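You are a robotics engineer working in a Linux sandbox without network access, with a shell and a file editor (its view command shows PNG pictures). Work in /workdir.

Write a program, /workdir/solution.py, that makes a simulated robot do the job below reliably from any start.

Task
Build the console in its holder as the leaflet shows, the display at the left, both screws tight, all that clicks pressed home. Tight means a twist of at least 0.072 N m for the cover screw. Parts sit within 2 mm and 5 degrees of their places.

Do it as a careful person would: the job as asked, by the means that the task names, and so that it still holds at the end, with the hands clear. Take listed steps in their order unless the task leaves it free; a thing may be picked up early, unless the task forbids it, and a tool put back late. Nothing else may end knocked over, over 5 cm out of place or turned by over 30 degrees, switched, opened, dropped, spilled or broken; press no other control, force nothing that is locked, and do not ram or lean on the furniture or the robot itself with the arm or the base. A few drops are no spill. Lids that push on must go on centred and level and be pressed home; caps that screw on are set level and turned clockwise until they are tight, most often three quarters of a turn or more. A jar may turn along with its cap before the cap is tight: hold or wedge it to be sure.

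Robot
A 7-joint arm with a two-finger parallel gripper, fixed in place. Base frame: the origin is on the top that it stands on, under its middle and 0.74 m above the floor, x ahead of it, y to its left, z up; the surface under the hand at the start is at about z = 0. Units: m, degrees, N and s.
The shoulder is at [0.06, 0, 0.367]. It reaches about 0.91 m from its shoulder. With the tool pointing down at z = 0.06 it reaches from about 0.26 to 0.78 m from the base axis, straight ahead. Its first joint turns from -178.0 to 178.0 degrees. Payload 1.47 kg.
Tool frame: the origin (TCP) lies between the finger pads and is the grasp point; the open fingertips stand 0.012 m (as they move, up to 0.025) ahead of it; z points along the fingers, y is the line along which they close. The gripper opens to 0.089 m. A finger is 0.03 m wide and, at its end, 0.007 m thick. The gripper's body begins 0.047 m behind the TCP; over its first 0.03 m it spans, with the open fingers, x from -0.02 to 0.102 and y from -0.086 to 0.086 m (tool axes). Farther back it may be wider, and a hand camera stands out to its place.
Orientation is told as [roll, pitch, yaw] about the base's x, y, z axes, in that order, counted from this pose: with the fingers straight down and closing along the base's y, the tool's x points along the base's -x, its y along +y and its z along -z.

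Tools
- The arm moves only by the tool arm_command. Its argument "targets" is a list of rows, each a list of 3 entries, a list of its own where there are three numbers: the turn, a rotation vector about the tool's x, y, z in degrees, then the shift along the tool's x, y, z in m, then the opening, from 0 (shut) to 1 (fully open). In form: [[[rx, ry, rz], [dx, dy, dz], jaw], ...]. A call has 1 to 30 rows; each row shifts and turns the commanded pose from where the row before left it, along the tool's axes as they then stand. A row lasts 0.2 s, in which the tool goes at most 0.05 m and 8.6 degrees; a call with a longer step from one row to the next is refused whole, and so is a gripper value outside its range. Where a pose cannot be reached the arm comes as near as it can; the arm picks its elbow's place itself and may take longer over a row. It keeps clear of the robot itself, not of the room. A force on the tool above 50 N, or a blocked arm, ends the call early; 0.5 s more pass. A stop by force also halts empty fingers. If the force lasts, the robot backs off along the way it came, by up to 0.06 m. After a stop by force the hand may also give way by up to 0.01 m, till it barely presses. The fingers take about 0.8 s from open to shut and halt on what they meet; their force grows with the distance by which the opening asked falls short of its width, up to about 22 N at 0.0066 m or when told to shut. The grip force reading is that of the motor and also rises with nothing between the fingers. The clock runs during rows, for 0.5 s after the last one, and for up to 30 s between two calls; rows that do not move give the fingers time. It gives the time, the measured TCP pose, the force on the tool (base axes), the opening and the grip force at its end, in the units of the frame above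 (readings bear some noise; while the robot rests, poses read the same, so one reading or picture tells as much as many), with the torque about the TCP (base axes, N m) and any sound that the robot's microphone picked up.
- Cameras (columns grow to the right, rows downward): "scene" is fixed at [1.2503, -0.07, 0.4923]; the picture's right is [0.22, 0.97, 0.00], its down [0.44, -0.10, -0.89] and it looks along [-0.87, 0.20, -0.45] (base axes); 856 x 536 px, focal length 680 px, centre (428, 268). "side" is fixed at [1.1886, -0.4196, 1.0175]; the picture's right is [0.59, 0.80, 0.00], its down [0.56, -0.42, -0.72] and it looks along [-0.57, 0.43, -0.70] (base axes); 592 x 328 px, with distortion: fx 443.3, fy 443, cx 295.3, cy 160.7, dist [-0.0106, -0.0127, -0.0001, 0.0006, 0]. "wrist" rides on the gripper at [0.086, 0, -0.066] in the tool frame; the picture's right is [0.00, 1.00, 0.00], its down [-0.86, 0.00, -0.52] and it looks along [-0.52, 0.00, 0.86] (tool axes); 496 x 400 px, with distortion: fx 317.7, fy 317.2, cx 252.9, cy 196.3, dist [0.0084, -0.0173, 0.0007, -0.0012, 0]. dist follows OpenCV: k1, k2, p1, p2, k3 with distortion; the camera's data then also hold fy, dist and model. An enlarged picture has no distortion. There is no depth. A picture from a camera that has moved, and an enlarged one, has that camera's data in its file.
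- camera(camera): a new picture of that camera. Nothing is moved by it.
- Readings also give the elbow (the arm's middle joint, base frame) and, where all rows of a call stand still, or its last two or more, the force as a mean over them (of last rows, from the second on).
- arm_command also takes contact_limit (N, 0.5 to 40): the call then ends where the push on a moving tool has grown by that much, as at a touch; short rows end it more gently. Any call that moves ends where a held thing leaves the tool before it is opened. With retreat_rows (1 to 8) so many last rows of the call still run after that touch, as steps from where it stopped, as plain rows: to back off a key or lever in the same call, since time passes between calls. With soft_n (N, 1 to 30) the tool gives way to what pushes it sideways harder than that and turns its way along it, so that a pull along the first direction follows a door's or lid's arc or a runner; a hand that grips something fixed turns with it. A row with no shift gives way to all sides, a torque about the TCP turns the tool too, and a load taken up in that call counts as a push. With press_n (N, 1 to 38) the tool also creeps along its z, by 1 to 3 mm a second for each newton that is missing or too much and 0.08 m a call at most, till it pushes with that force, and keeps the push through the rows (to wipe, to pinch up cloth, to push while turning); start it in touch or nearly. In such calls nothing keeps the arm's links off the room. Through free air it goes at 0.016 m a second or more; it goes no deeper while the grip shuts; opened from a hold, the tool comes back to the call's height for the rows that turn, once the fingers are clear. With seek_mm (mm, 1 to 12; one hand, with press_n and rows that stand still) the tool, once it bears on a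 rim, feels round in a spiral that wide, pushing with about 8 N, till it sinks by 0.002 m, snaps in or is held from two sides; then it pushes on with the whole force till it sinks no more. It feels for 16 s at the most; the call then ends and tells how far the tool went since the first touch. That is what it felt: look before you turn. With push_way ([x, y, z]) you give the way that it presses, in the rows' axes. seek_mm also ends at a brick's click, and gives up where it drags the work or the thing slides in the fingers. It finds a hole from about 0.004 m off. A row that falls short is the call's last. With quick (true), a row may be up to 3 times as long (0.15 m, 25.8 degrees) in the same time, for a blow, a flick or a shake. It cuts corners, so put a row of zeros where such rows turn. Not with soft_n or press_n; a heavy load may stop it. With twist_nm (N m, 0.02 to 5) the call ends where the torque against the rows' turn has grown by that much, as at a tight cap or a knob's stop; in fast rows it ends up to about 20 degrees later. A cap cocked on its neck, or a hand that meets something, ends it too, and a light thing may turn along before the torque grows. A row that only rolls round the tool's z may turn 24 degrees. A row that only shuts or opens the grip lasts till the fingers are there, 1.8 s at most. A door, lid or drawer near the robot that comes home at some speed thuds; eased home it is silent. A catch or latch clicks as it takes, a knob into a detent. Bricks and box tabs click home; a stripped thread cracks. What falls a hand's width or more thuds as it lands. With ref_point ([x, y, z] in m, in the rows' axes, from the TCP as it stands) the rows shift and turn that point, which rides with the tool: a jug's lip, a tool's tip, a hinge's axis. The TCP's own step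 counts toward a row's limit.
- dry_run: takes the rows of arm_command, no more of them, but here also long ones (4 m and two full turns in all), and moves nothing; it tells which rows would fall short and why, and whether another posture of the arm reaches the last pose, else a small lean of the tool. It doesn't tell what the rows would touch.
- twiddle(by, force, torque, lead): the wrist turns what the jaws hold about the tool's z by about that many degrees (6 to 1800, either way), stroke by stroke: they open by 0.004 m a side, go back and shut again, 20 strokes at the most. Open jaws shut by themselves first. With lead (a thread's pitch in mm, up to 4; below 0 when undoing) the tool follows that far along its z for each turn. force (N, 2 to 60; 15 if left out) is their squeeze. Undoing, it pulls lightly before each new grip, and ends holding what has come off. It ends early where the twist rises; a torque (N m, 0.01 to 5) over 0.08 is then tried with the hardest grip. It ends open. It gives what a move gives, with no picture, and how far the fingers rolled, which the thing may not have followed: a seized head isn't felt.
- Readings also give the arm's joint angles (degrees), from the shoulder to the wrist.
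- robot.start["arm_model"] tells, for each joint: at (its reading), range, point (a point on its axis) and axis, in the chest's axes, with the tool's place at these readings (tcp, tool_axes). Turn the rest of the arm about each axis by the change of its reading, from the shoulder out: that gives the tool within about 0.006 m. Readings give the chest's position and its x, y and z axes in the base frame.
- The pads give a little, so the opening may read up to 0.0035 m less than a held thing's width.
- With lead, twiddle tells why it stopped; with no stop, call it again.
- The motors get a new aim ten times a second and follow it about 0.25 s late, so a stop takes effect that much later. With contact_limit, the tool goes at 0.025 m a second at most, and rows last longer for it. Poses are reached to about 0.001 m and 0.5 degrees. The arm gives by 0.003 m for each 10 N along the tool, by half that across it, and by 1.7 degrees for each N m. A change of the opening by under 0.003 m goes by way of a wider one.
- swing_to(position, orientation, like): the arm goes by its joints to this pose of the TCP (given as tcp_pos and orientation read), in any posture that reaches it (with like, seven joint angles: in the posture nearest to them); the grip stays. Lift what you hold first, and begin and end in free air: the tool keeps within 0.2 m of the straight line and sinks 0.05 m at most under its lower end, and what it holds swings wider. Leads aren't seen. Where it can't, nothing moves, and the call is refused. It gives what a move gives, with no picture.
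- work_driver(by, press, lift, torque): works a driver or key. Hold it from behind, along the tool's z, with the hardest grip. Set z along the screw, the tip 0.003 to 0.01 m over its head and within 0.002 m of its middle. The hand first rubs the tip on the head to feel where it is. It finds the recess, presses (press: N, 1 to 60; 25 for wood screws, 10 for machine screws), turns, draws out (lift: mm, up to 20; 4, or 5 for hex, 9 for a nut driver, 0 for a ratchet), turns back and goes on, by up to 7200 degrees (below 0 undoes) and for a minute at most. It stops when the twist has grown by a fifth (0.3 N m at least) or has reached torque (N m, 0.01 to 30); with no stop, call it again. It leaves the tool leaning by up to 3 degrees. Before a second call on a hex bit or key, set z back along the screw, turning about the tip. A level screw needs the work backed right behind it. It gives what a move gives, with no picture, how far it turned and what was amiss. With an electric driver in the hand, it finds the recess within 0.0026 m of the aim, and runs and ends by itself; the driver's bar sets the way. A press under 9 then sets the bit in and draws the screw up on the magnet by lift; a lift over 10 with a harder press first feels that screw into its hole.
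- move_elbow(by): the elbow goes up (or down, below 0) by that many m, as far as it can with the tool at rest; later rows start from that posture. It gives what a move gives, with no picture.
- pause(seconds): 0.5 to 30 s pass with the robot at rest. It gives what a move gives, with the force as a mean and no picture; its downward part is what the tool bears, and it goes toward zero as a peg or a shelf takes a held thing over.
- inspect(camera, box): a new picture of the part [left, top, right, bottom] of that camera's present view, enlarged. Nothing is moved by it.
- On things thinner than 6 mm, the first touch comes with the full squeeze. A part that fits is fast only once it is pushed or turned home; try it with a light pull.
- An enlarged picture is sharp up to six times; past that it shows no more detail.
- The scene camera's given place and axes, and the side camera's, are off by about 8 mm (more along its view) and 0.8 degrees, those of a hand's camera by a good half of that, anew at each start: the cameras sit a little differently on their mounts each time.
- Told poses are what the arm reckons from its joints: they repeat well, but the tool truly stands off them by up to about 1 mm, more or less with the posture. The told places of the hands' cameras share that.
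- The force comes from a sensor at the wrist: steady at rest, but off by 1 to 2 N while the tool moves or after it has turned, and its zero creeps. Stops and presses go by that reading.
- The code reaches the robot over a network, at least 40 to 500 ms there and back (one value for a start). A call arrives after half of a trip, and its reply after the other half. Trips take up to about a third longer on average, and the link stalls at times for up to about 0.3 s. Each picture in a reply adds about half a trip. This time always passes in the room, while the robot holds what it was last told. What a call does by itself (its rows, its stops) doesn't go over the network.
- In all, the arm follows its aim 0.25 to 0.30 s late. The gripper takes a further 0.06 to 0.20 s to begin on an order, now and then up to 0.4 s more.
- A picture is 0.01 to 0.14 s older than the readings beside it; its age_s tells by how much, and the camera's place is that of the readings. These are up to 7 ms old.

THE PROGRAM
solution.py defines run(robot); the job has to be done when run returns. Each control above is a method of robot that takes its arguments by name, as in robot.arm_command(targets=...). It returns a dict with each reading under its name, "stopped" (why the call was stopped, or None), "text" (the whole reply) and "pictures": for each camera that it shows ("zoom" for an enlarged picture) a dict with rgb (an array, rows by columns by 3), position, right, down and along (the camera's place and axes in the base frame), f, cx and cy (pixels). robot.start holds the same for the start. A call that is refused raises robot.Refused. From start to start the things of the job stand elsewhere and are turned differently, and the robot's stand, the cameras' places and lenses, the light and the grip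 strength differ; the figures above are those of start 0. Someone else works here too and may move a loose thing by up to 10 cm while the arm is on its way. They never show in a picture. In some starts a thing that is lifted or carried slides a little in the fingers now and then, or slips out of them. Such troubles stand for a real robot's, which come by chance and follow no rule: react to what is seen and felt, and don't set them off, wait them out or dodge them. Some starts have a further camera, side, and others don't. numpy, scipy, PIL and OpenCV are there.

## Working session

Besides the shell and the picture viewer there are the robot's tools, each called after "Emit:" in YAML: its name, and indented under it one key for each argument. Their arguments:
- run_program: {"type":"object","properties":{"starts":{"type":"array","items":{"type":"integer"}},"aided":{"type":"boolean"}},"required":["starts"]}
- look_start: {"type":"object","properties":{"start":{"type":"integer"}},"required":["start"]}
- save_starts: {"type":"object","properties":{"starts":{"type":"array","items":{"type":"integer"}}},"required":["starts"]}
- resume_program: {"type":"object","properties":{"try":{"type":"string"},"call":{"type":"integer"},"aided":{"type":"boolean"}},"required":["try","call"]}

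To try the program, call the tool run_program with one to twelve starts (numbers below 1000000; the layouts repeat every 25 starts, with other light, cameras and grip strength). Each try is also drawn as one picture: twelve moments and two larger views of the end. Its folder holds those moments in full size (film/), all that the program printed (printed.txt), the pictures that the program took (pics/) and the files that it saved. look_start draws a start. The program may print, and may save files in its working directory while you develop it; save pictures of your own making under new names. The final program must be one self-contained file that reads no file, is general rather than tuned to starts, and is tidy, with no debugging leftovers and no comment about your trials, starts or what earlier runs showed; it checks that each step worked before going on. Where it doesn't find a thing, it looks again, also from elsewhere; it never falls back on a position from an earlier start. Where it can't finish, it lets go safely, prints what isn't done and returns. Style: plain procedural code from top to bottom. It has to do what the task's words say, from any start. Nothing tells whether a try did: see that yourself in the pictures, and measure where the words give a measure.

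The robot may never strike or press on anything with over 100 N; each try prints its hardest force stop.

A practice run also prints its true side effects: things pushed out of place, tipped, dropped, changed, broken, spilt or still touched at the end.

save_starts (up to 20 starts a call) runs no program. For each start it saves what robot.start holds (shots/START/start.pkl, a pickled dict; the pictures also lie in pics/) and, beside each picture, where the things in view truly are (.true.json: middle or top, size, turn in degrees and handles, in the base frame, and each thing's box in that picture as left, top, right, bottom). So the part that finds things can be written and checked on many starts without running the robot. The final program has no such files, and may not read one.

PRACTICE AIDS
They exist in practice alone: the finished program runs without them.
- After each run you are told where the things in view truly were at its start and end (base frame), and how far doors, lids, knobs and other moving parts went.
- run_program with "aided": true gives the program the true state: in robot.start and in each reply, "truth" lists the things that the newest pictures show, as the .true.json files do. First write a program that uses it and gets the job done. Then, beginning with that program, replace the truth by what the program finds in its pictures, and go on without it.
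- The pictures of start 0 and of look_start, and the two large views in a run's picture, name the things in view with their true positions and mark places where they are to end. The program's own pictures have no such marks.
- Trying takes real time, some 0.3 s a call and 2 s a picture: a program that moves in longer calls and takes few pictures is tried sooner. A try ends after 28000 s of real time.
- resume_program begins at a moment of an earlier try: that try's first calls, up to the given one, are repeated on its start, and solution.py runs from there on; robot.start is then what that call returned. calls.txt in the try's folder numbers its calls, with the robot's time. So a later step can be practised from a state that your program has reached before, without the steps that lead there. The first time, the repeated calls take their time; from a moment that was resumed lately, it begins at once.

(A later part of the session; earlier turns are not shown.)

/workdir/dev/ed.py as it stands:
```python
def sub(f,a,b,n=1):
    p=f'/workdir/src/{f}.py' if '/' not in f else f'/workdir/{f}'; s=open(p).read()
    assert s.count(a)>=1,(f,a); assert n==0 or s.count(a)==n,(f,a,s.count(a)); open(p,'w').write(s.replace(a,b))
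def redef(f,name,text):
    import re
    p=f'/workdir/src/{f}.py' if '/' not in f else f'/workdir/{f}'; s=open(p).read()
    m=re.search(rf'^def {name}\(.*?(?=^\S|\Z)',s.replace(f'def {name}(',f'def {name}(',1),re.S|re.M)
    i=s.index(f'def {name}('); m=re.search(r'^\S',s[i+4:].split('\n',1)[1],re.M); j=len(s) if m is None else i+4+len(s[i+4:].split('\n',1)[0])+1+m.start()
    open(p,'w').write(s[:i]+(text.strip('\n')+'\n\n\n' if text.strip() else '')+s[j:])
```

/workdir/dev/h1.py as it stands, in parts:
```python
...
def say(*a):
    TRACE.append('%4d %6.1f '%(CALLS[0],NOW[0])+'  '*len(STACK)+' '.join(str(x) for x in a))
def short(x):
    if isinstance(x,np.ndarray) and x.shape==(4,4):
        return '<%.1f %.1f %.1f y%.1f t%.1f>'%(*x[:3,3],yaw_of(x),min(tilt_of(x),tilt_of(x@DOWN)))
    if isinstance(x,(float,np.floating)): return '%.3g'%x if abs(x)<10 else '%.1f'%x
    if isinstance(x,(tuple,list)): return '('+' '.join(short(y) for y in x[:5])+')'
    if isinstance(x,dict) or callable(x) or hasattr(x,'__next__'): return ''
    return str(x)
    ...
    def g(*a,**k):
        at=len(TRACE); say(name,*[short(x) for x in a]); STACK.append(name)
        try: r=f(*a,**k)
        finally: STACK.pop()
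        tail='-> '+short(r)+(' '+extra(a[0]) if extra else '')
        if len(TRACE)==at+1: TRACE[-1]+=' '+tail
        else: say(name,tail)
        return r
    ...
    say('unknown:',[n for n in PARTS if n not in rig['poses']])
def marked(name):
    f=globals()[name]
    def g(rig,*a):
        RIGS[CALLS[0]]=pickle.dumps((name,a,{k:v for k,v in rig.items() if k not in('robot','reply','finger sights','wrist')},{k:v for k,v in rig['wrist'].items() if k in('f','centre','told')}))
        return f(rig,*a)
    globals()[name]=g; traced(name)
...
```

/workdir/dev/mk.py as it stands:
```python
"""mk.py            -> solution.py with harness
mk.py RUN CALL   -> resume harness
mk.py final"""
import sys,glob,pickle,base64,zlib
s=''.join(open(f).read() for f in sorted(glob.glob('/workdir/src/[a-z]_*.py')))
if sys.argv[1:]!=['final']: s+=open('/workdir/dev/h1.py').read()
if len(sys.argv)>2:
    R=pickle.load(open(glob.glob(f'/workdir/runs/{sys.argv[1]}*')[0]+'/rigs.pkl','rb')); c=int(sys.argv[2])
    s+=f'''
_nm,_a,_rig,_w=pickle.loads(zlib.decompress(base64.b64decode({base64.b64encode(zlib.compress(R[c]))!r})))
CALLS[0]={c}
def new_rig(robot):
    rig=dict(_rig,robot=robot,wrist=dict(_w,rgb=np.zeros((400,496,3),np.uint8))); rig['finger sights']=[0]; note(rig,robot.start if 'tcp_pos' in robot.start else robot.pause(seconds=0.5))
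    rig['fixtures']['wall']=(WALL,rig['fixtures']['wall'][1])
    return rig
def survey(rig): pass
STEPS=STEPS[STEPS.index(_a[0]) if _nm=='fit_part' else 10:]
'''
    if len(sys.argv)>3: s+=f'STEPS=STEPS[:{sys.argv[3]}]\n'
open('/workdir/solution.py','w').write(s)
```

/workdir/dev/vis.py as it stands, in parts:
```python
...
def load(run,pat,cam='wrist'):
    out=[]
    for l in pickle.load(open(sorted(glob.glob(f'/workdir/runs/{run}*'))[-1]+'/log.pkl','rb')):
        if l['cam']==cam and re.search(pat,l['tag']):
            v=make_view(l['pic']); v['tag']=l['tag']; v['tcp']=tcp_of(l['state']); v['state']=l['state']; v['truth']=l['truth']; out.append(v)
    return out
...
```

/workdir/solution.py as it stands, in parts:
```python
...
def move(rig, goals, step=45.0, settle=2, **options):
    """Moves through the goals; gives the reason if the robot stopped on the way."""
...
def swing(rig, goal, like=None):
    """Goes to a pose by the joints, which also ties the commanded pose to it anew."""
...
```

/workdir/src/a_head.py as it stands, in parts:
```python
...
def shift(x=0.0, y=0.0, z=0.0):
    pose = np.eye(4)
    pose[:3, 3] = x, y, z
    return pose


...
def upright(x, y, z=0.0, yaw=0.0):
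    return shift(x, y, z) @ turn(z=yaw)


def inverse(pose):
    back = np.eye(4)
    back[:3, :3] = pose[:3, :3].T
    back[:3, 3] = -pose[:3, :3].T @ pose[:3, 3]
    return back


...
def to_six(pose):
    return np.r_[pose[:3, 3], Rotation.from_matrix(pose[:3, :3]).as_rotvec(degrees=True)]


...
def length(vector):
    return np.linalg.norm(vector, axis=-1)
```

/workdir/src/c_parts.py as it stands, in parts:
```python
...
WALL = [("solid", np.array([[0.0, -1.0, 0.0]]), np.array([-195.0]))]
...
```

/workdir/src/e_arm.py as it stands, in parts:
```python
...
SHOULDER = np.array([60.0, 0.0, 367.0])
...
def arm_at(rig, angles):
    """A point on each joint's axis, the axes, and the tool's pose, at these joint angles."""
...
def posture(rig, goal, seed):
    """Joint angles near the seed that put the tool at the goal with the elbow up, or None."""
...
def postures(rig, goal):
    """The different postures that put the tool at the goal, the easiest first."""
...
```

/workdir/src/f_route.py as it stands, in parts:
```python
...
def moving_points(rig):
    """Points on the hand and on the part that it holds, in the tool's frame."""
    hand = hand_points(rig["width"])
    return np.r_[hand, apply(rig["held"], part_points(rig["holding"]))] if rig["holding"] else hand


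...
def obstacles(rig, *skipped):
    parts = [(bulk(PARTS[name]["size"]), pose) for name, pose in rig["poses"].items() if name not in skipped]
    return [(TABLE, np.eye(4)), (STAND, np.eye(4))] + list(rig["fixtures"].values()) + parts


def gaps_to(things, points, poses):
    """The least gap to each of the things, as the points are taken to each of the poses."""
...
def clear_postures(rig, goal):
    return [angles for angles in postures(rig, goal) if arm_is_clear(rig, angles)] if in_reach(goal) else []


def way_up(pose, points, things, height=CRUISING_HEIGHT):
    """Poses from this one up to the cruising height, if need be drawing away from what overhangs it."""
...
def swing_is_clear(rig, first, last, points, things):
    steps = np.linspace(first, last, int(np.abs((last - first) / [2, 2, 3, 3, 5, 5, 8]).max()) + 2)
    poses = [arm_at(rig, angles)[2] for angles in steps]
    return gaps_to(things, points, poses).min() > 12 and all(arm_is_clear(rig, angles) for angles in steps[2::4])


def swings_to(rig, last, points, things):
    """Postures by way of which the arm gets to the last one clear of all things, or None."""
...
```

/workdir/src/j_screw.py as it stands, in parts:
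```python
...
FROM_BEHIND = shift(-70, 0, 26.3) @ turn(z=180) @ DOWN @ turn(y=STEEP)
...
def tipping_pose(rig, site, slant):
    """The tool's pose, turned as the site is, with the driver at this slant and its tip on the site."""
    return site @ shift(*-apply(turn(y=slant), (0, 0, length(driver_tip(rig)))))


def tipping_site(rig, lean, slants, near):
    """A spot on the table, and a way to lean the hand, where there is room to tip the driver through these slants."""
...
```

```bash
cd /workdir; python - <<'E'
exec(open('/workdir/dev/ed.py').read())
sub('dev/h1.py','''def marked(name):''','''_travel=travel
def travel(rig,goal):
    state=dict({k:v for k,v in rig.items() if k not in('robot','reply','finger sights','wrist')},reply={'joint angles':rig['reply']['joint angles']}); state=pickle.dumps((state,goal)); c=CALLS[0]
    ok=_travel(rig,goal)
    if not ok: RIGS[-c]=state; say('!travel failed',-c,rig['reply']['joint angles'],short(rig['tool']))
    return ok
def marked(name):''')
E
tail -15 runs/027_start12/calls.txt | cut -c1-300; sed -n '367,375p' runs/027_start12/calls.txt | cut -c1-300
cat > dev/t2.py <<'E'
import sys; AA=sys.argv[1:]; sys.argv=['x']
exec(open('/workdir/dev/v2.py').read())
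np.set_printoptions(precision=1,suppress=True,linewidth=170)
R=pickle.load(open('runs/027_start12/rigs.pkl','rb')); rig=pickle.loads(R[342])[2]
P=upright(337.8,380.5,0,-21.4); rig['poses']['driver']=P; rig.update(holding='driver',held=inverse(FROM_BEHIND),width=33.6)
T=shift(z=70)@P@FROM_BEHIND; print(postures(rig,T)); print(clear_postures(rig,P@FROM_BEHIND@shift(-60,0,-70)))
site=tipping_site(rig,-42,(24.4,4),T); G=shift(z=25)@tipping_pose(rig,site,24.4); print(to_six(G),postures(rig,G),clear_postures(rig,G))
pts,th=moving_points(rig),obstacles(rig,'driver'); w=way_up(G,pts,th); print(len(w),w[-1][:3,3])
for q0 in postures(rig,T):
  rig['reply']={'joint angles':q0}
  for f in clear_postures(rig,G):
    a=posture(rig,w[-1],f); print(q0,a,swings_to(rig,a,pts,th) if a is not None else None)
E
python dev/t2.py
```

```text
376 443.8 s inspect
377 446.5 s arm_command
378 448.0 s arm_command
379 448.1 s inspect
380 449.8 s arm_command
381 451.8 s swing_to
382 453.1 s arm_command
383 453.2 s inspect
384 453.4 s inspect
385 455.3 s arm_command
386 456.7 s arm_command
387 459.6 s arm_command
388 461.4 s arm_command
389 462.9 s arm_command
390 464.0 s arm_command
367 432.2 s arm_command
368 433.7 s swing_to
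369 435.6 s swing_to
370 437.6 s swing_to
371 439.5 s swing_to
372 440.8 s swing_to
373 441.8 s arm_command
374 441.9 s inspect
375 443.5 s arm_command
[array([ 79.9,  68.8,  14.7,  83.6, 111.9, -80.3, -23.5]), array([ 90.6,  39. ,  -6.3, 116.5, -58.6,  64.8, 152.4])]
[array([ 91.3,  94.2,  16.9,  46.6, 114.6, -88.8, -30.3]), array([103.8,  56.4,  -9.8, 101.8, -46.2,  65. , 154.3])]
[ 347.2  407.   189.5 -168.     0.    64.5] [array([40.4, 39.2,  2.3, 88. , 25.6, 86.5, 33.2])] [array([40.4, 39.2,  2.3, 88. , 25.6, 86.5, 33.2])]
2 [347.2 407.  245.3]
[ 79.9  68.8  14.7  83.6 111.9 -80.3 -23.5] [40.4 34.8  1.9 85.8 25.7 92.6 35.7] None
[ 90.6  39.   -6.3 116.5 -58.6  64.8 152.4] [40.4 34.8  1.9 85.8 25.7 92.6 35.7] [array([ 89.1,  28.1,  -3.3, 122.1, -58. ,  69.4, 149.1]), array([39.8, 24.6,  1.3, 91.6, 25.8, 97.1, 36.5]), array([40.4, 34.8,  1.9, 85.8, 25.7, 92.6, 35.7])]
```

```bash
cd /workdir; python - <<'E'
exec(open('/workdir/dev/ed.py').read())
redef('e_arm','strain','''
def strain(angles):
    return (angles[2] / 60) ** 2 + (angles[4] / 120) ** 2 + (min(0, angles[5]) / 40) ** 2 + (angles[6] / 150) ** 4
''')
redef('f_route','swings_to','''
def swings_to(rig, last, points, things):
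    """Postures by way of which the arm gets to the last one clear of all things, or None."""
    first = np.array(rig["reply"]["joint angles"], float)
    if swing_is_clear(rig, first, last, points, things):
        return [last]
    for lift, inward in ((50, 0), (60, 0.5), (120, 0), (120, 1), (220, 1), (300, 1)):
        tops = []
        for angles in (first, last):
            pose = arm_at(rig, angles)[2]
            arm = pose[:2, 3] - SHOULDER[:2]
            tops.append(posture(rig, shift(*inward * arm * (430 / length(arm) - 1), lift) @ pose, angles))
        tops = [angles for angles in tops if angles is not None]
        ahead = [np.r_[0, angles[1:]] for angles in tops]
        for stops in ([first, *tops, last], [first, *tops[:1], *ahead, *tops[1:], last])[:1 + (lift > 200)]:
            if all(swing_is_clear(rig, a, b, points, things) for a, b in zip(stops, stops[1:])):
                return stops[1:]
    return None
''')
E
python dev/t2.py | tail -2; python dev/mk.py
```

```text
[ 90.6  39.   -6.3 116.5 -58.6  64.8 152.4] [40.4 34.8  1.9 85.8 25.7 92.6 35.7] [array([ 89.1,  28.1,  -3.3, 122.1, -58. ,  69.4, 149.1]), array([39.8, 24.6,  1.3, 91.6, 25.8, 97.1, 36.5]), array([40.4, 34.8,  1.9, 85.8, 25.7, 92.6, 35.7])]
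[ 79.9  68.8  14.7  83.6 111.9 -80.3 -23.5] [40.4 34.8  1.9 85.8 25.7 92.6 35.7] [array([ 84.2,  35.5,   8.3,  97.9, 124. , -85.3, -41. ]), array([  0. ,  35.5,   8.3,  97.9, 124. , -85.3, -41. ]), array([  0. ,  15.6,   0.8,  78.9,  28. , 117.4,  44.7]), array([ 38. ,  15.6,   0.8,  78.9,  28. , 117.4,  44.7]), array([40.4, 34.8,  1.9, 85.8, 25.7, 92.6, 35.7])]
```

Emit:
run_program:
  starts: [3,6,12,2]

```text
start 3: the program ran to its end; ended at 770 s after 471 calls; force stops 0; side effects: cs driver is still touched; picture: runs/028_start3/film.png
truly, at the start (base frame, m): console shell middle [0.435, 0.062, 0.013], turned -177.0 degrees; display board middle [0.254, -0.014, 0.008], turned 176.0 degrees; key board middle [0.348, -0.24, 0.017], turned 177.0 degrees; console cover middle [0.722, -0.197, 0.013], turned -45.0 degrees; green button middle [0.471, -0.256, 0.011], turned -110.0 degrees; yellow button middle [0.587, -0.045, 0.011], turned -164.0 degrees; red button middle [0.39, -0.155, 0.011], turned 33.0 degrees; cover screw middle [0.591, -0.292, 0.009], turned 1.0 degrees; cover screw middle [0.629, -0.319, 0.009], turned 44.0 degrees; beeper middle [0.323, 0.187, 0.008], turned -77.0 degrees; display window middle [0.258, 0.234, 0.005], turned -126.0 degrees; speed knob middle [0.666, -0.027, 0.008], turned -2.0 degrees; safety tag middle [0.539, -0.313, 0.012], turned -91.0 degrees; cross screwdriver middle [0.803, -0.158, 0.015], turned 137.0 degrees
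truly, at the end (base frame, m): console shell middle [0.473, -0.12, 0.021], turned -45.0 degrees; display board middle [0.424, -0.072, 0.023], turned -45.0 degrees; key board middle [0.497, -0.146, 0.032], turned -45.0 degrees; console cover middle [0.473, -0.12, 0.03], turned -45.0 degrees; green button middle [0.472, -0.12, 0.033], turned -125.0 degrees; yellow button middle [0.487, -0.135, 0.033], turned 151.0 degrees; red button middle [0.502, -0.15, 0.033], turned 18.0 degrees; cover screw middle [0.385, -0.033, 0.032], turned -26.0 degrees; cover screw middle [0.561, -0.208, 0.037], turned 29.0 degrees; display window middle [0.258, 0.234, 0.005], turned -126.0 degrees; speed knob middle [0.666, -0.027, 0.008], turned -2.0 degrees; safety tag middle [0.539, -0.313, 0.012], turned -91.0 degrees; cross screwdriver middle [0.386, -0.032, 0.18], turned 58.0 degrees; console leaflet middle [0.752, 0.105, 0.133], turned -42.0 degrees
Stopped because the arm found no way to carry the driver. Not done: tightening the screws, window, knob, safety tag.
The hand could not stand clear: the arm found no way to carry the driver.
calls 471 time 770 cpu 31 odd 6

start 6: the program ran to its end; ended at 432 s after 352 calls; force stops 0; side effects: none; picture: runs/028_start6/film.png
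truly, at the start (base frame, m): console shell middle [0.496, 0.113, 0.013], turned -49.0 degrees; display board middle [0.374, 0.086, 0.008], turned -148.0 degrees; key board middle [0.316, -0.144, 0.017], turned 52.0 degrees; console cover middle [0.664, -0.171, 0.013], turned -46.0 degrees; green button middle [0.52, -0.01, 0.011], turned 104.0 degrees; yellow button middle [0.625, -0.366, 0.011], turned 89.0 degrees; red button middle [0.641, -0.008, 0.011], turned 169.0 degrees; cover screw middle [0.591, -0.393, 0.009], turned -158.0 degrees; cover screw middle [0.465, -0.388, 0.009], turned -86.0 degrees; beeper middle [0.333, 0.194, 0.008], turned 140.0 degrees; display window middle [0.199, 0.029, 0.005], turned 5.0 degrees; speed knob middle [0.606, -0.271, 0.008], turned -59.0 degrees; safety tag middle [0.382, -0.184, 0.012], turned -33.0 degrees
truly, at the end (base frame, m): console shell middle [0.474, -0.12, 0.021], turned -45.0 degrees; display board middle [0.425, -0.072, 0.023], turned -44.0 degrees; key board middle [0.5, -0.146, 0.032], turned -45.0 degrees; console cover middle [0.474, -0.12, 0.03], turned -45.0 degrees; green button middle [0.474, -0.12, 0.033], turned 59.0 degrees; yellow button middle [0.489, -0.135, 0.033], turned 74.0 degrees; red button middle [0.504, -0.15, 0.033], turned 155.0 degrees; cover screw middle [0.562, -0.208, 0.037], turned -172.0 degrees; cover screw middle [0.386, -0.033, 0.037], turned -85.0 degrees; display window middle [0.199, 0.029, 0.005], turned 5.0 degrees; speed knob middle [0.606, -0.271, 0.008], turned -59.0 degrees; safety tag middle [0.382, -0.184, 0.012], turned -33.0 degrees; cross screwdriver middle [0.47, 0.132, 0.015], turned -54.0 degrees; console leaflet middle [0.813, 0.047, 0.133],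 turned -49.0 degrees
Stopped because the arm found no way to carry the driver. Not done: tightening the screws, window, knob, safety tag.
calls 352 time 432 cpu 26 odd 6

start 12: the program ran to its end; ended at 144 s after 131 calls; force stops 0; side effects: none; picture: runs/028_start12/film.png
truly, at the start (base frame, m): console shell middle [0.265, 0.412, 0.013], turned 1.0 degrees; display board middle [0.313, 0.076, 0.008], turned -65.0 degrees; key board middle [-0.031, 0.256, 0.017], turned -104.0 degrees; console cover middle [0.586, 0.377, 0.013], turned 3.0 degrees; green button middle [0.668, 0.206, 0.011], turned -65.0 degrees; yellow button middle [0.477, 0.085, 0.011], turned -32.0 degrees; red button middle [0.494, 0.173, 0.011], turned -150.0 degrees; cover screw middle [0.525, 0.137, 0.009], turned 84.0 degrees; cover screw middle [0.616, 0.148, 0.009], turned -4.0 degrees; beeper middle [0.12, 0.35, 0.008], turned 32.0 degrees; display window middle [0.199, 0.277, 0.005], turned -102.0 degrees; speed knob middle [0.442, 0.127, 0.008], turned -131.0 degrees; safety tag middle [0.61, 0.215, 0.012], turned -148.0 degrees; console leaflet middle [0.349, 0.61, 0.133], turned 1.0 degrees
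truly, at the end (base frame, m): console shell middle [0.419, 0.25, 0.021], turned 0.0 degrees; display board middle [0.352, 0.25, 0.023], turned 0.0 degrees; key board middle [-0.085, 0.448, 0.017], turned -106.0 degrees; console cover middle [0.586, 0.377, 0.013], turned 3.0 degrees; green button middle [0.668, 0.206, 0.011], turned -65.0 degrees; yellow button middle [0.477, 0.085, 0.011], turned -32.0 degrees; red button middle [0.494, 0.173, 0.011], turned -150.0 degrees; cover screw middle [0.525, 0.137, 0.009], turned 84.0 degrees; cover screw middle [0.616, 0.148, 0.009], turned -4.0 degrees; beeper middle [0.12, 0.35, 0.008], turned 32.0 degrees; display window middle [0.199, 0.277, 0.005], turned -102.0 degrees; speed knob middle [0.442, 0.127, 0.008], turned -131.0 degrees; safety tag middle [0.61, 0.215, 0.012], turned -148.0 degrees
Stopped because the arm found no way to carry the key board. Not done: key board, beeper, green button, yellow button, red button, cover, left screw, right screw, tightening the screws, window, knob, safety tag.
calls 131 time 144 cpu 21 odd 6

start 2: the program ran to its end; ended at 521 s after 373 calls; force stops 0; side effects: none; picture: runs/028_start2/film.png
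truly, at the start (base frame, m): console shell middle [0.198, 0.435, 0.013], turned 5.0 degrees; display board middle [0.352, 0.054, 0.008], turned -173.0 degrees; key board middle [0.243, 0.342, 0.017], turned -170.0 degrees; console cover middle [0.633, 0.373, 0.013], turned -1.0 degrees; green button middle [0.429, 0.33, 0.011], turned -152.0 degrees; yellow button middle [0.639, 0.279, 0.011], turned 26.0 degrees; red button middle [0.716, 0.219, 0.011], turned -97.0 degrees; cover screw middle [0.748, 0.285, 0.017], turned 0.0 degrees; cover screw middle [0.653, 0.217, 0.009], turned -17.0 degrees; beeper middle [0.313, 0.171, 0.008], turned 121.0 degrees; display window middle [-0.006, 0.281, 0.005], turned 55.0 degrees; speed knob middle [0.521, 0.132, 0.008], turned -89.0 degrees; safety tag middle [0.712, 0.171, 0.012], turned -43.0 degrees; console leaflet middle [0.398, 0.592, 0.133], turned 0.0 degrees; cross screwdriver middle [0.708, 0.452, 0.015], turned -179.0 degrees
truly, at the end (base frame, m): console shell middle [0.421, 0.25, 0.021], turned 0.0 degrees; display board middle [0.352, 0.249, 0.023], turned 0.0 degrees; key board middle [0.457, 0.249, 0.032], turned 0.0 degrees; console cover middle [0.421, 0.249, 0.03], turned 0.0 degrees; green button middle [0.421, 0.249, 0.033], turned 148.0 degrees; yellow button middle [0.442, 0.249, 0.033], turned -4.0 degrees; red button middle [0.463, 0.249, 0.033], turned -112.0 degrees; cover screw middle [0.545, 0.25, 0.037], turned -29.0 degrees; cover screw middle [0.297, 0.25, 0.037], turned -28.0 degrees; display window middle [-0.006, 0.281, 0.005], turned 55.0 degrees; speed knob middle [0.521, 0.132, 0.008], turned -89.0 degrees; safety tag middle [0.712, 0.171, 0.012], turned -43.0 degrees;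 cross screwdriver middle [0.235, 0.393, 0.015], turned -6.0 degrees; console leaflet middle [0.398, 0.592, 0.133], turned 0.0 degrees
Stopped because the arm found no way to carry the driver. Not done: tightening the screws, window, knob, safety tag.
calls 373 time 520 cpu 27 odd 6
```

```bash
cd /workdir; cat > dev/t2.py <<'E'
"""why did a travel fail: t2.py RUN [call]"""
import sys; AA=sys.argv[1:]; sys.argv=['x']
exec(open('/workdir/dev/v2.py').read())
np.set_printoptions(precision=0,suppress=True,linewidth=170)
R=pickle.load(open(f'runs/{AA[0]}/rigs.pkl','rb')); c=-int(AA[1]) if AA[1:] else max(k for k in R if k<0); rig,G=pickle.loads(R[c])
rig['fixtures']['wall']=(WALL,rig['fixtures']['wall'][1])
names=['table','stand',*rig['fixtures'],*[n for n in rig['poses'] if n!=rig['holding']]]
def tight(P): g=gaps_to(th,pts,P); return [(names[i],round(float(g[i]),1)) for i in np.argsort(g)[:3]]
pts,th=moving_points(rig),obstacles(rig,rig['holding'])
print(c,rig['holding'],'from',to_six(rig['tool']),rig['reply']['joint angles'],tight([rig['tool']]),'to',to_six(G),tight([G]))
w0=way_up(rig['aim'],pts,th); w=way_up(G,pts,th); print('way0',w0 and w0[-1][:3,3],'way',w and w[-1][:3,3],'post',postures(rig,G),len(clear_postures(rig,G)))
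if w0: rig['reply']['joint angles']=posture(rig,w0[-1],rig['reply']['joint angles'])
for f in clear_postures(rig,G) if w else ():
    a=posture(rig,w[-1],f); print(a,swings_to(rig,a,pts,th) if a is not None else None)
E
for s in 3 6 12 2; do python dev/t2.py 028_start$s; grep -m1 -B4 '!' runs/028_start$s/trace.txt | cut -c1-200; done; sed -n '/line_up_driver/,$p' runs/028_start3/trace.txt | cut -c1-130
```

```text
-470 driver from [385. -33. 213. 156.  89.  -0.] [-59.9, -28.8, 55.9, 153.4, 31.8, 48.4, -89.0] [('cover', -3.5), ('left screw', 1.9), ('shell', 3.5)] to [ 560. -210.  226.  100.  149.   -0.] [('right screw', 4.2), ('key board', 6.1), ('cover', 9.0)]
way0 [386. -33. 246.] way [ 560. -210.  246.] post [array([ -23.,   20.,    0.,  108.,    0.,   52., -135.])] 1
[ -23.   18.    0.  107.    0.   55. -135.] [array([ -23.,   18.,    0.,  107.,    0.,   55., -135.])]
 470  768.3     stroke -> 0.15
 470  768.3   tighten -> True
 470  768.3   tighten  right screw
 470  768.3     travel  <560.0 -209.8 225.8 y112.2 t0.0> -> False
 471  769.6     !travel failed -470 [-58.3, -33.8, 51.5, 150.8, 31.3, 56.2, -89.7] <385.0 -33.2 246.5 y58.9 t0.2>
-335 driver from [ 561.  -11.   26.  -63. -109.  -35.] [-21.2, 71.5, 5.7, 65.7, 29.8, 90.8, -150.3] [('table', -0.6), ('cover', 23.9), ('holder', 25.8)] to [ 558.    7.  189. -136.   69.   52.] [('table', 14.1), ('holder', 93.4), ('leaflet', 94.5)]
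way0 [561. -11.  97.] way [558.   7. 245.] post [array([-14.,  39.,   2.,  88.,  26.,  86.,  33.])] 1
[-14.  35.   2.  86.  26.  93.  36.] [array([-14.,  35.,   2.,  86.,  26.,  93.,  36.])]
 335  406.7   line_up_driver 
 335  406.7     tip_driver  -42 4 <560.8 -10.7 25.9 y120.0 t57.9>
 335  406.7       tipping_site  -42 (24.4 4) <560.8 -10.7 25.9 y120.0 t57.9> -> <527.4 49.1 0.0 y-54.0 t42.0>
 335  406.7       travel  <558.1 6.9 189.4 y-54.0 t42.0>
 337  408.5         !REFUSED swing_to it found no way there; nothing moved
-113 key board from [-29. 262.  31. 134. 104. -18.] [99.4, 20.9, 6.5, 154.0, 16.2, 19.2, 14.1] [('table', -1.7), ('stand', 22.8), ('beeper', 88.3)] to [-87. 454.  51. 103. 132. -14.] [('table', 18.0), ('wall', 110.5), ('leaflet', 173.3)]
way0 [-42. 300. 103.] way [-87. 454. 103.] post [array([107.,  39.,   0., 110.,   1.,  46.,   3.]), array([  94.,   75.,   33.,   57.,  148.,  -72., -160.]), array([ 122.,   75.,  -36.,   58., -143.,  -73.,  164.])] 1
[  93.   68.   33.   61.  151.  -75. -160.] [array([  93.,   68.,   33.,   61.,  151.,  -75., -160.])]
 113  125.4         refine key board [24] 0.89 [0.07, 0.34, 0.0, -0.05, 0.02, -0.02]
 113  125.4       take -> True F[-0.1  0.   0.3] w12.0
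 113  125.4       set_down  <-85.2 447.0 0.0 y-75.6 t0.0>
 113  125.4         travel  <-86.9 453.5 50.7 y104.3 t15.3>
 115  126.9           !REFUSED swing_to it found no way there; nothing moved
-352 driver from [ 401.  367.   26.  -11. -122.   -6.] [27.6, 71.9, 5.3, 64.8, 29.7, 91.5, -150.7] [('table', -0.8), ('holder', 14.7), ('cover', 15.4)] to [ 388.  375.  189. -166.    9.   64.] [('table', 14.1), ('holder', 67.7), ('cover', 81.4)]
way0 [401. 367.  97.] way [388. 375. 245.] post [array([34., 39.,  2., 88., 26., 86., 33.])] 1
[34. 35.  2. 86. 26. 93. 36.] [array([34., 35.,  2., 86., 26., 93., 36.])]
 352  486.7   line_up_driver 
 352  486.7     tip_driver  -42 4 <401.1 367.1 25.8 y169.3 t57.9>
 352  486.7       tipping_site  -42 (24.4 4) <401.1 367.1 25.8 y169.3 t57.9> -> <336.3 380.2 0.0 y-6.0 t42.0>
 352  486.7       travel  <388.2 374.8 189.3 y-6.0 t42.0>
 354  488.9         !REFUSED swing_to it found no way there; nothing moved
 346  504.6   line_up_driver 
 346  504.6     tip_driver  -42 4 <472.4 37.4 26.5 y-32.6 t58.1>
 346  504.6       tipping_site  -42 (24.1 4) <472.4 37.4 26.5 y-32.6 t58.1> -> <527.4 49.1 0.0 y-54.0 t42.0>
 346  504.6       travel  <558.7 6.1 189.6 y-54.0 t42.0> -> True
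 352  515.6       measure_driver  3 -> True [ 72.1   0.4 157.3]
 357  525.3     tip_driver -> True
 357  525.3     measure_driver  2.25 -> True [ 19.2  -0.3 172.9]
 360  528.7     measure_driver  2.25 -> True [ -0.   -0.  174.1]
 362  528.7   line_up_driver -> True
 362  528.7   tighten  left screw
 362  528.7     travel  <385.9 -32.5 230.2 y129.3 t0.0> -> True
 366  538.5     measure_driver  1.5 -> True [  6.6  -0.3 173.3]
 369  538.5     refine cover [81] 0.93 [0.72, -0.0, 0.0, 0.0, -0.0, 0.06]
 370  541.6     stroke  left screw False
 372  544.4       drive  left screw 135.0 90.0 -> -0.01 F[-1.7 -2.6  3.3] w31.5 z214.6
 373  547.6       drive  left screw 45.0 180.0 -> 0.01 F[1.4 3.  9. ] w31.5 z214.3
 375  554.1     stroke -> 0
 377  561.6     stroke  left screw False
 379  564.7       drive  left screw 135.0 90.0 -> -0.02 F[-1.2 -1.3  5.6] w31.5 z210.6
 380  568.0       drive  left screw 45.0 180.0 -> 0.03 F[1.3 1.7 8.1] w31.5 z210.1
 383  575.5     stroke -> 0.03
 385  583.0     stroke  left screw False
 387  585.9       drive  left screw 135.0 90.0 -> 0.01 F[-1.1 -1.6  5.4] w31.5 z209.8
 388  589.1       drive  left screw 45.0 180.0 -> 0 F[1.7 2.5 7.9] w31.5 z209.6
 390  595.5     stroke -> -0.01
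 392  602.3     stroke  left screw False
 394  605.0       drive  left screw 135.0 90.0 -> 0 F[-1.2 -1.4  3.2] w31.5 z209.6
 395  608.7       drive  left screw 45.0 180.0 -> 0.01 F[1.6 1.7 5.7] w31.5 z209.1
 397  615.0     stroke -> 0
 398  621.1     measure_driver  1.5 -> True [  0.4  -0.6 170.6]
 401  621.1     refine cover [84] 0.69 [-0.56, -0.46, -0.0, -0.0, 0.0, 0.01]
 402  624.2     stroke  left screw False
 404  627.2       drive  left screw 135.0 90.0 -> 0.02 F[-1.2 -1.   6. ] w31.5 z208.6
 405  630.4       drive  left screw 45.0 180.0 -> 0.01 F[1.8 1.6 7.6] w31.5 z208.4
 407  636.7     stroke -> -0.01
 409  643.5     stroke  left screw False
 411  646.5       drive  left screw 135.0 90.0 -> 0 F[-0.9 -1.2  5.2] w31.5 z208.2
 412  649.7       drive  left screw 45.0 180.0 -> 0.02 F[1.6 1.7 8.7] w31.5 z207.8
 414  656.0     stroke -> 0.02
 416  663.5     stroke  left screw True
 418  666.5       drive  left screw 135.0 18.0 -> 0 F[ 0.7 -0.3  6.3] w31.5 z207.8
 419  668.5       drive  left screw 117.0 18.0 -> -0.01 F[-0.1 -0.7  6.2] w31.5 z207.7
 420  670.6       drive  left screw 99.0 18.0 -> -0.02 F[-0.2 -1.1  5.7] w31.5 z207.7
 421  672.6       drive  left screw 81.0 18.0 -> -0.03 F[-1.2 -1.6  6. ] w31.5 z207.7
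 422  674.7       drive  left screw 63.0 18.0 -> -0.02 F[-1.2 -0.8  6. ] w31.5 z207.7
 423  676.7       drive  left screw 45.0 18.0 -> -0.01 F[-0.2 -1.   5.3] w31.5 z207.6
 424  678.8       drive  left screw 27.0 18.0 -> -0.01 F[-1.3 -1.1  5.8] w31.5 z207.6
 425  680.9       drive  left screw 9 18.0 -> -0.03 F[-1.1 -1.4  5.6] w31.5 z207.6
 426  682.9       drive  left screw -9 18.0 -> -0.01 F[-1.4 -1.   5.7] w31.5 z207.3
 427  685.0       drive  left screw -27.0 18.0 -> -0.03 F[-1.  -1.2  5.7] w31.5 z207.3
 428  687.0       drive  left screw -45.0 18.0 -> -0.01 F[-0.1  0.3  5.5] w31.5 z207.1
 429  689.1       drive  left screw -63.0 18.0 -> 0 F[0.1 0.2 5.7] w31.5 z207.1
 430  691.1       drive  left screw -81.0 18.0 -> -0.01 F[0.3 0.6 5.9] w31.5 z207.0
 431  693.2       drive  left screw -99.0 18.0 -> -0.01 F[0.5 0.1 6.4] w31.5 z207.0
 432  695.3       drive  left screw -117.0 18.0 -> -0.01 F[0.6 0.6 6.7] w31.5 z206.9
 434  698.8     stroke -> -0.03
 436  705.6     stroke  left screw True
 438  708.5       drive  left screw 135.0 18.0 -> 0.01 F[0.8 0.  5.4] w31.5 z207.1
 439  710.5       drive  left screw 117.0 18.0 -> 0 F[ 0.4 -1.2  5. ] w31.5 z207.0
 440  712.6       drive  left screw 99.0 18.0 -> -0.01 F[ 0.5 -0.1  4.9] w31.5 z206.9
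 441  714.6       drive  left screw 81.0 18.0 -> -0.01 F[-0.6 -1.3  5. ] w31.5 z206.9
 442  716.7       drive  left screw 63.0 18.0 -> -0.01 F[-1.3 -1.6  5.6] w31.5 z206.9
 443  718.8       drive  left screw 45.0 18.0 -> -0.02 F[-1.2 -1.1  5.4] w31.5 z206.9
 444  720.8       drive  left screw 27.0 18.0 -> 0 F[-1.3 -0.8  5.4] w31.5 z206.8
 445  722.9       drive  left screw 9 18.0 -> 0 F[-1.2 -0.5  5.6] w31.5 z206.8
 446  724.9       drive  left screw -9 18.0 -> -0.03 F[-1.5 -0.5  5.7] w31.5 z206.7
 447  727.0       drive  left screw -27.0 18.0 -> -0.01 F[-1.2 -0.6  6. ] w31.5 z206.7
 448  729.1       drive  left screw -45.0 18.0 -> -0.01 F[ 0.1 -0.7  3.2] w31.5 z206.6
 449  731.1       drive  left screw -63.0 18.0 -> 0 F[-0.5 -0.3  3.8] w31.5 z206.7
 450  733.2       drive  left screw -81.0 18.0 -> -0.02 F[0.3 0.6 4.8] w31.5 z206.6
 451  735.2       drive  left screw -99.0 18.0 -> -0.01 F[0.  0.4 4.6] w31.5 z206.6
 452  737.3       drive  left screw -117.0 18.0 -> 0 F[0.6 1.2 4.1] w31.5 z206.5
 454  740.8     stroke -> 0
 455  746.6     measure_driver  1.5 -> True [  0.4  -0.6 169.7]
 458  746.6     refine cover [87] 0.72 [0.25, -0.6, -0.0, 0.0, 0.0, -0.19]
 459  749.6     stroke  left screw True
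 461  752.7       drive  left screw 135.0 18.0 -> 0 F[ 0.9 -1.   5.2] w31.5 z206.7
 462  754.7       drive  left screw 117.0 18.0 -> 0 F[ 0.4 -0.3  5.4] w31.5 z206.7
 463  756.8       drive  left screw 99.0 18.0 -> 0.03 F[ 0.5 -0.5  5. ] w31.5 z206.6
 464  758.8       drive  left screw 81.0 6 -> 0.06 F[-0.3 -0.8  5.3] w31.5 z206.6
 465  760.7       drive  left screw 75.0 6 -> 0.09 F[-0.5 -0.4  5.8] w31.5 z206.4
 466  762.5       drive  left screw 69.0 6 -> 0.13 F[-0.5 -0.4  5.6] w31.5 z206.4
 470  768.3     stroke -> 0.15
 470  768.3   tighten -> True
 470  768.3   tighten  right screw
 470  768.3     travel  <560.0 -209.8 225.8 y112.2 t0.0> -> False
 471  769.6     !travel failed -470 [-58.3, -33.8, 51.5, 150.8, 31.3, 56.2, -89.7] <385.0 -33.2 246.5 y58.9 t0.2>
 471  769.6     travel  <560.0 -209.8 225.8 y112.2 t0.0> -> False
 471  769.6     !travel failed -471 [-58.3, -33.8, 51.5, 150.8, 31.3, 56.2, -89.7] <385.0 -33.2 246.5 y58.9 t0.2>
 471  769.6     travel  <560.0 -209.8 225.8 y112.2 t0.0> -> False
 471  769.6     !travel failed -471 [-58.3, -33.8, 51.5, 150.8, 31.3, 56.2, -89.7] <385.0 -33.2 246.5 y58.9 t0.2>
 471  769.6 lay_driver_down  <385.0 -33.2 246.5 y58.9 t0.2>
 471  769.6   tip_driver  58.0 23.0 <385.0 -33.2 246.5 y58.9 t0.2>
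 471  769.6     tipping_site  58.0 (0.128 23.0) <385.0 -33.2 246.5 y58.9 t0.2> -> <530.0 0.0 0.0 y-30.0 t58.0>
 471  769.6     travel  <405.2 72.1 114.6 y-30.0 t58.0> -> False
 471  769.6     !travel failed -471 [-58.3, -33.8, 51.5, 150.8, 31.3, 56.2, -89.7] <385.0 -33.2 246.5 y58.9 t0.2>
 471  769.6     travel  <405.2 72.1 114.6 y-30.0 t58.0> -> False
 471  769.6     !travel failed -471 [-58.3, -33.8, 51.5, 150.8, 31.3, 56.2, -89.7] <385.0 -33.2 246.5 y58.9 t0.2>
 471  769.6     travel  <405.2 72.1 114.6 y-30.0 t58.0> -> False
 471  769.6     !travel failed -471 [-58.3, -33.8, 51.5, 150.8, 31.3, 56.2, -89.7] <385.0 -33.2 246.5 y58.9 t0.2>
```

```bash
cd /workdir; grep -A12 -m1 'REFUSED' runs/028_start6/trace.txt | cut -c1-200; python dev/mk.py; cat >> solution.py <<'E'
def run(robot):
    rig=new_rig(robot); move(rig,[shift(z=70)@rig['aim']])
    A=np.array([-21.,62,6,70,30,96,-150]); B=np.array([-14.,35,2,86,26,93,36])
    def go(q):
        try: swing(rig,arm_at(rig,q)[2],q); return 'ok %.1f'%rig['reply']['time']
        except robot.Refused as e: return 'no'
    print(rig['model']['range'])
    print(go(B)); print(rig['reply']['text'][:600])
    print('direct',go(A))
    for t in np.linspace(0,1,9)[1:]: print(t,go(B+(A-B)*t),rig['reply']['joint angles'],rig['tool'][:3,3])
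    for t in (1,.9,.75,.6,.5,.3):
        r=go(A+(B-A)*t); print('back',t,r)
        if r!='no': break
E
```

```text
 337  408.5         !REFUSED swing_to it found no way there; nothing moved
 337  408.5       travel -> False
 337  408.5       !travel failed -335 [-22.2, 61.1, 6.6, 72.7, 29.8, 93.4, -148.1] <560.7 -10.0 97.4 y120.0 t57.9>
 337  408.5       travel  <558.1 6.9 189.4 y-54.0 t42.0>
 338  408.5         !REFUSED swing_to it found no way there; nothing moved
 338  408.5       travel -> False
 338  408.5       !travel failed -337 [-22.2, 61.1, 6.6, 72.7, 29.8, 93.4, -148.1] <560.7 -10.0 97.4 y120.0 t57.9>
 338  408.5       travel  <558.1 6.9 189.4 y-54.0 t42.0>
 339  408.5         !REFUSED swing_to it found no way there; nothing moved
 339  408.5       travel -> False
 339  408.5       !travel failed -338 [-22.2, 61.1, 6.6, 72.7, 29.8, 93.4, -148.1] <560.7 -10.0 97.4 y120.0 t57.9>
 339  408.5 lay_driver_down  <560.7 -10.0 97.4 y120.0 t57.9>
 339  408.5   tip_driver  58.0 23.0 <560.7 -10.0 97.4 y120.0 t57.9>
```

Emit:
run_program:
  starts: [6]
  aided: true

```text
start 6: the program ran to its end; ended at 27 s after 12 calls; force stops 0; side effects: none; picture: runs/029_start6/film.png
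truly, at the start (base frame, m): console shell middle [0.496, 0.113, 0.013], turned -49.0 degrees; display board middle [0.374, 0.086, 0.008], turned -148.0 degrees; key board middle [0.316, -0.144, 0.017], turned 52.0 degrees; console cover middle [0.664, -0.171, 0.013], turned -46.0 degrees; green button middle [0.52, -0.01, 0.011], turned 104.0 degrees; yellow button middle [0.625, -0.366, 0.011], turned 89.0 degrees; red button middle [0.641, -0.008, 0.011], turned 169.0 degrees; cover screw middle [0.591, -0.393, 0.009], turned -158.0 degrees; cover screw middle [0.465, -0.388, 0.009], turned -86.0 degrees; beeper middle [0.333, 0.194, 0.008], turned 140.0 degrees; display window middle [0.199, 0.029, 0.005], turned 5.0 degrees; speed knob middle [0.606, -0.271, 0.008], turned -59.0 degrees; safety tag middle [0.382, -0.184, 0.012], turned -33.0 degrees
truly, at the end (base frame, m): console shell middle [0.496, 0.113, 0.013], turned -49.0 degrees; display board middle [0.374, 0.086, 0.008], turned -148.0 degrees; key board middle [0.316, -0.144, 0.017], turned 52.0 degrees; console cover middle [0.664, -0.171, 0.013], turned -46.0 degrees; green button middle [0.52, -0.01, 0.011], turned 104.0 degrees; yellow button middle [0.625, -0.366, 0.011], turned 89.0 degrees; red button middle [0.641, -0.008, 0.011], turned 169.0 degrees; cover screw middle [0.591, -0.393, 0.009], turned -158.0 degrees; cover screw middle [0.465, -0.388, 0.009], turned -86.0 degrees; beeper middle [0.333, 0.194, 0.008], turned 140.0 degrees; display window middle [0.199, 0.029, 0.005], turned 5.0 degrees; speed knob middle [0.606, -0.271, 0.008], turned -59.0 degrees; safety tag middle [0.382, -0.184, 0.012], turned -33.0 degrees; console leaflet middle [0.813, 0.047, 0.133], turned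 -49.0 degrees; cross screwdriver middle [0.741, -0.107, 0.015], turned 136.0 degrees
[[-175.0, 175.0], [-116.0, 118.0], [-175.0, 175.0], [-3.0, 181.0], [-175.0, 175.0], [-95.0, 178.0], [-175.0, 175.0]]
ok 4.2
time: 4.2
tcp_pos: [0.5554, 0.0071, 0.2438]
orientation: [0.4, -42.9, 125.4]
force: [0.3, 0.0, -0.1]
wrist_torque: [-0.01, 0.04, 0.02]
width: 0.0888
finger_force: 0.1
joint angles: [-13.9, 35.1, 2.0, 85.9, 26.0, 93.1, 35.8]
elbow: [0.2661, -0.049, 0.5769]
chest position: [-0.0001, 0.0, 0.3669]
chest axes: [[1.0, 0.0001, 0.0], [-0.0001, 1.0, 0.0], [0.0, 0.0, 1.0]]
direct ok 8.7
0.125 ok 12.8 [-14.3, 38.3, 1.7, 84.0, 26.8, 93.5, 12.7] [559.1   4.2 227.8]
0.25 ok 14.1 [-15.5, 41.7, 2.7, 82.1, 27.1, 93.7, -10.7] [562.2   2.4 209.5]
0.375 ok 15.4 [-16.4, 45.1, 3.3, 79.9, 27.5, 94.2, -33.8] [564.    0.2 192.8]
0.5 ok 16.8 [-17.4, 48.7, 3.9, 77.7, 28.0, 94.8, -57.2] [565.6  -1.1 175.3]
0.625 ok 18.1 [-18.5, 51.6, 4.6, 76.4, 28.5, 94.5, -80.2] [565.8  -2.6 157.8]
0.75 ok 19.4 [-20.4, 55.1, 6.7, 74.5, 28.1, 94.6, -102.9] [565.6  -3.6 139.4]
0.875 ok 20.7 [-21.4, 58.8, 7.5, 72.0, 28.1, 95.2, -126.1] [564.9  -4.6 121.9]
1.0 ok 22.0 [-22.2, 61.9, 7.9, 70.5, 28.7, 95.2, -149.5] [563.9  -5.8 104.4]
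back 1 ok 26.5
```

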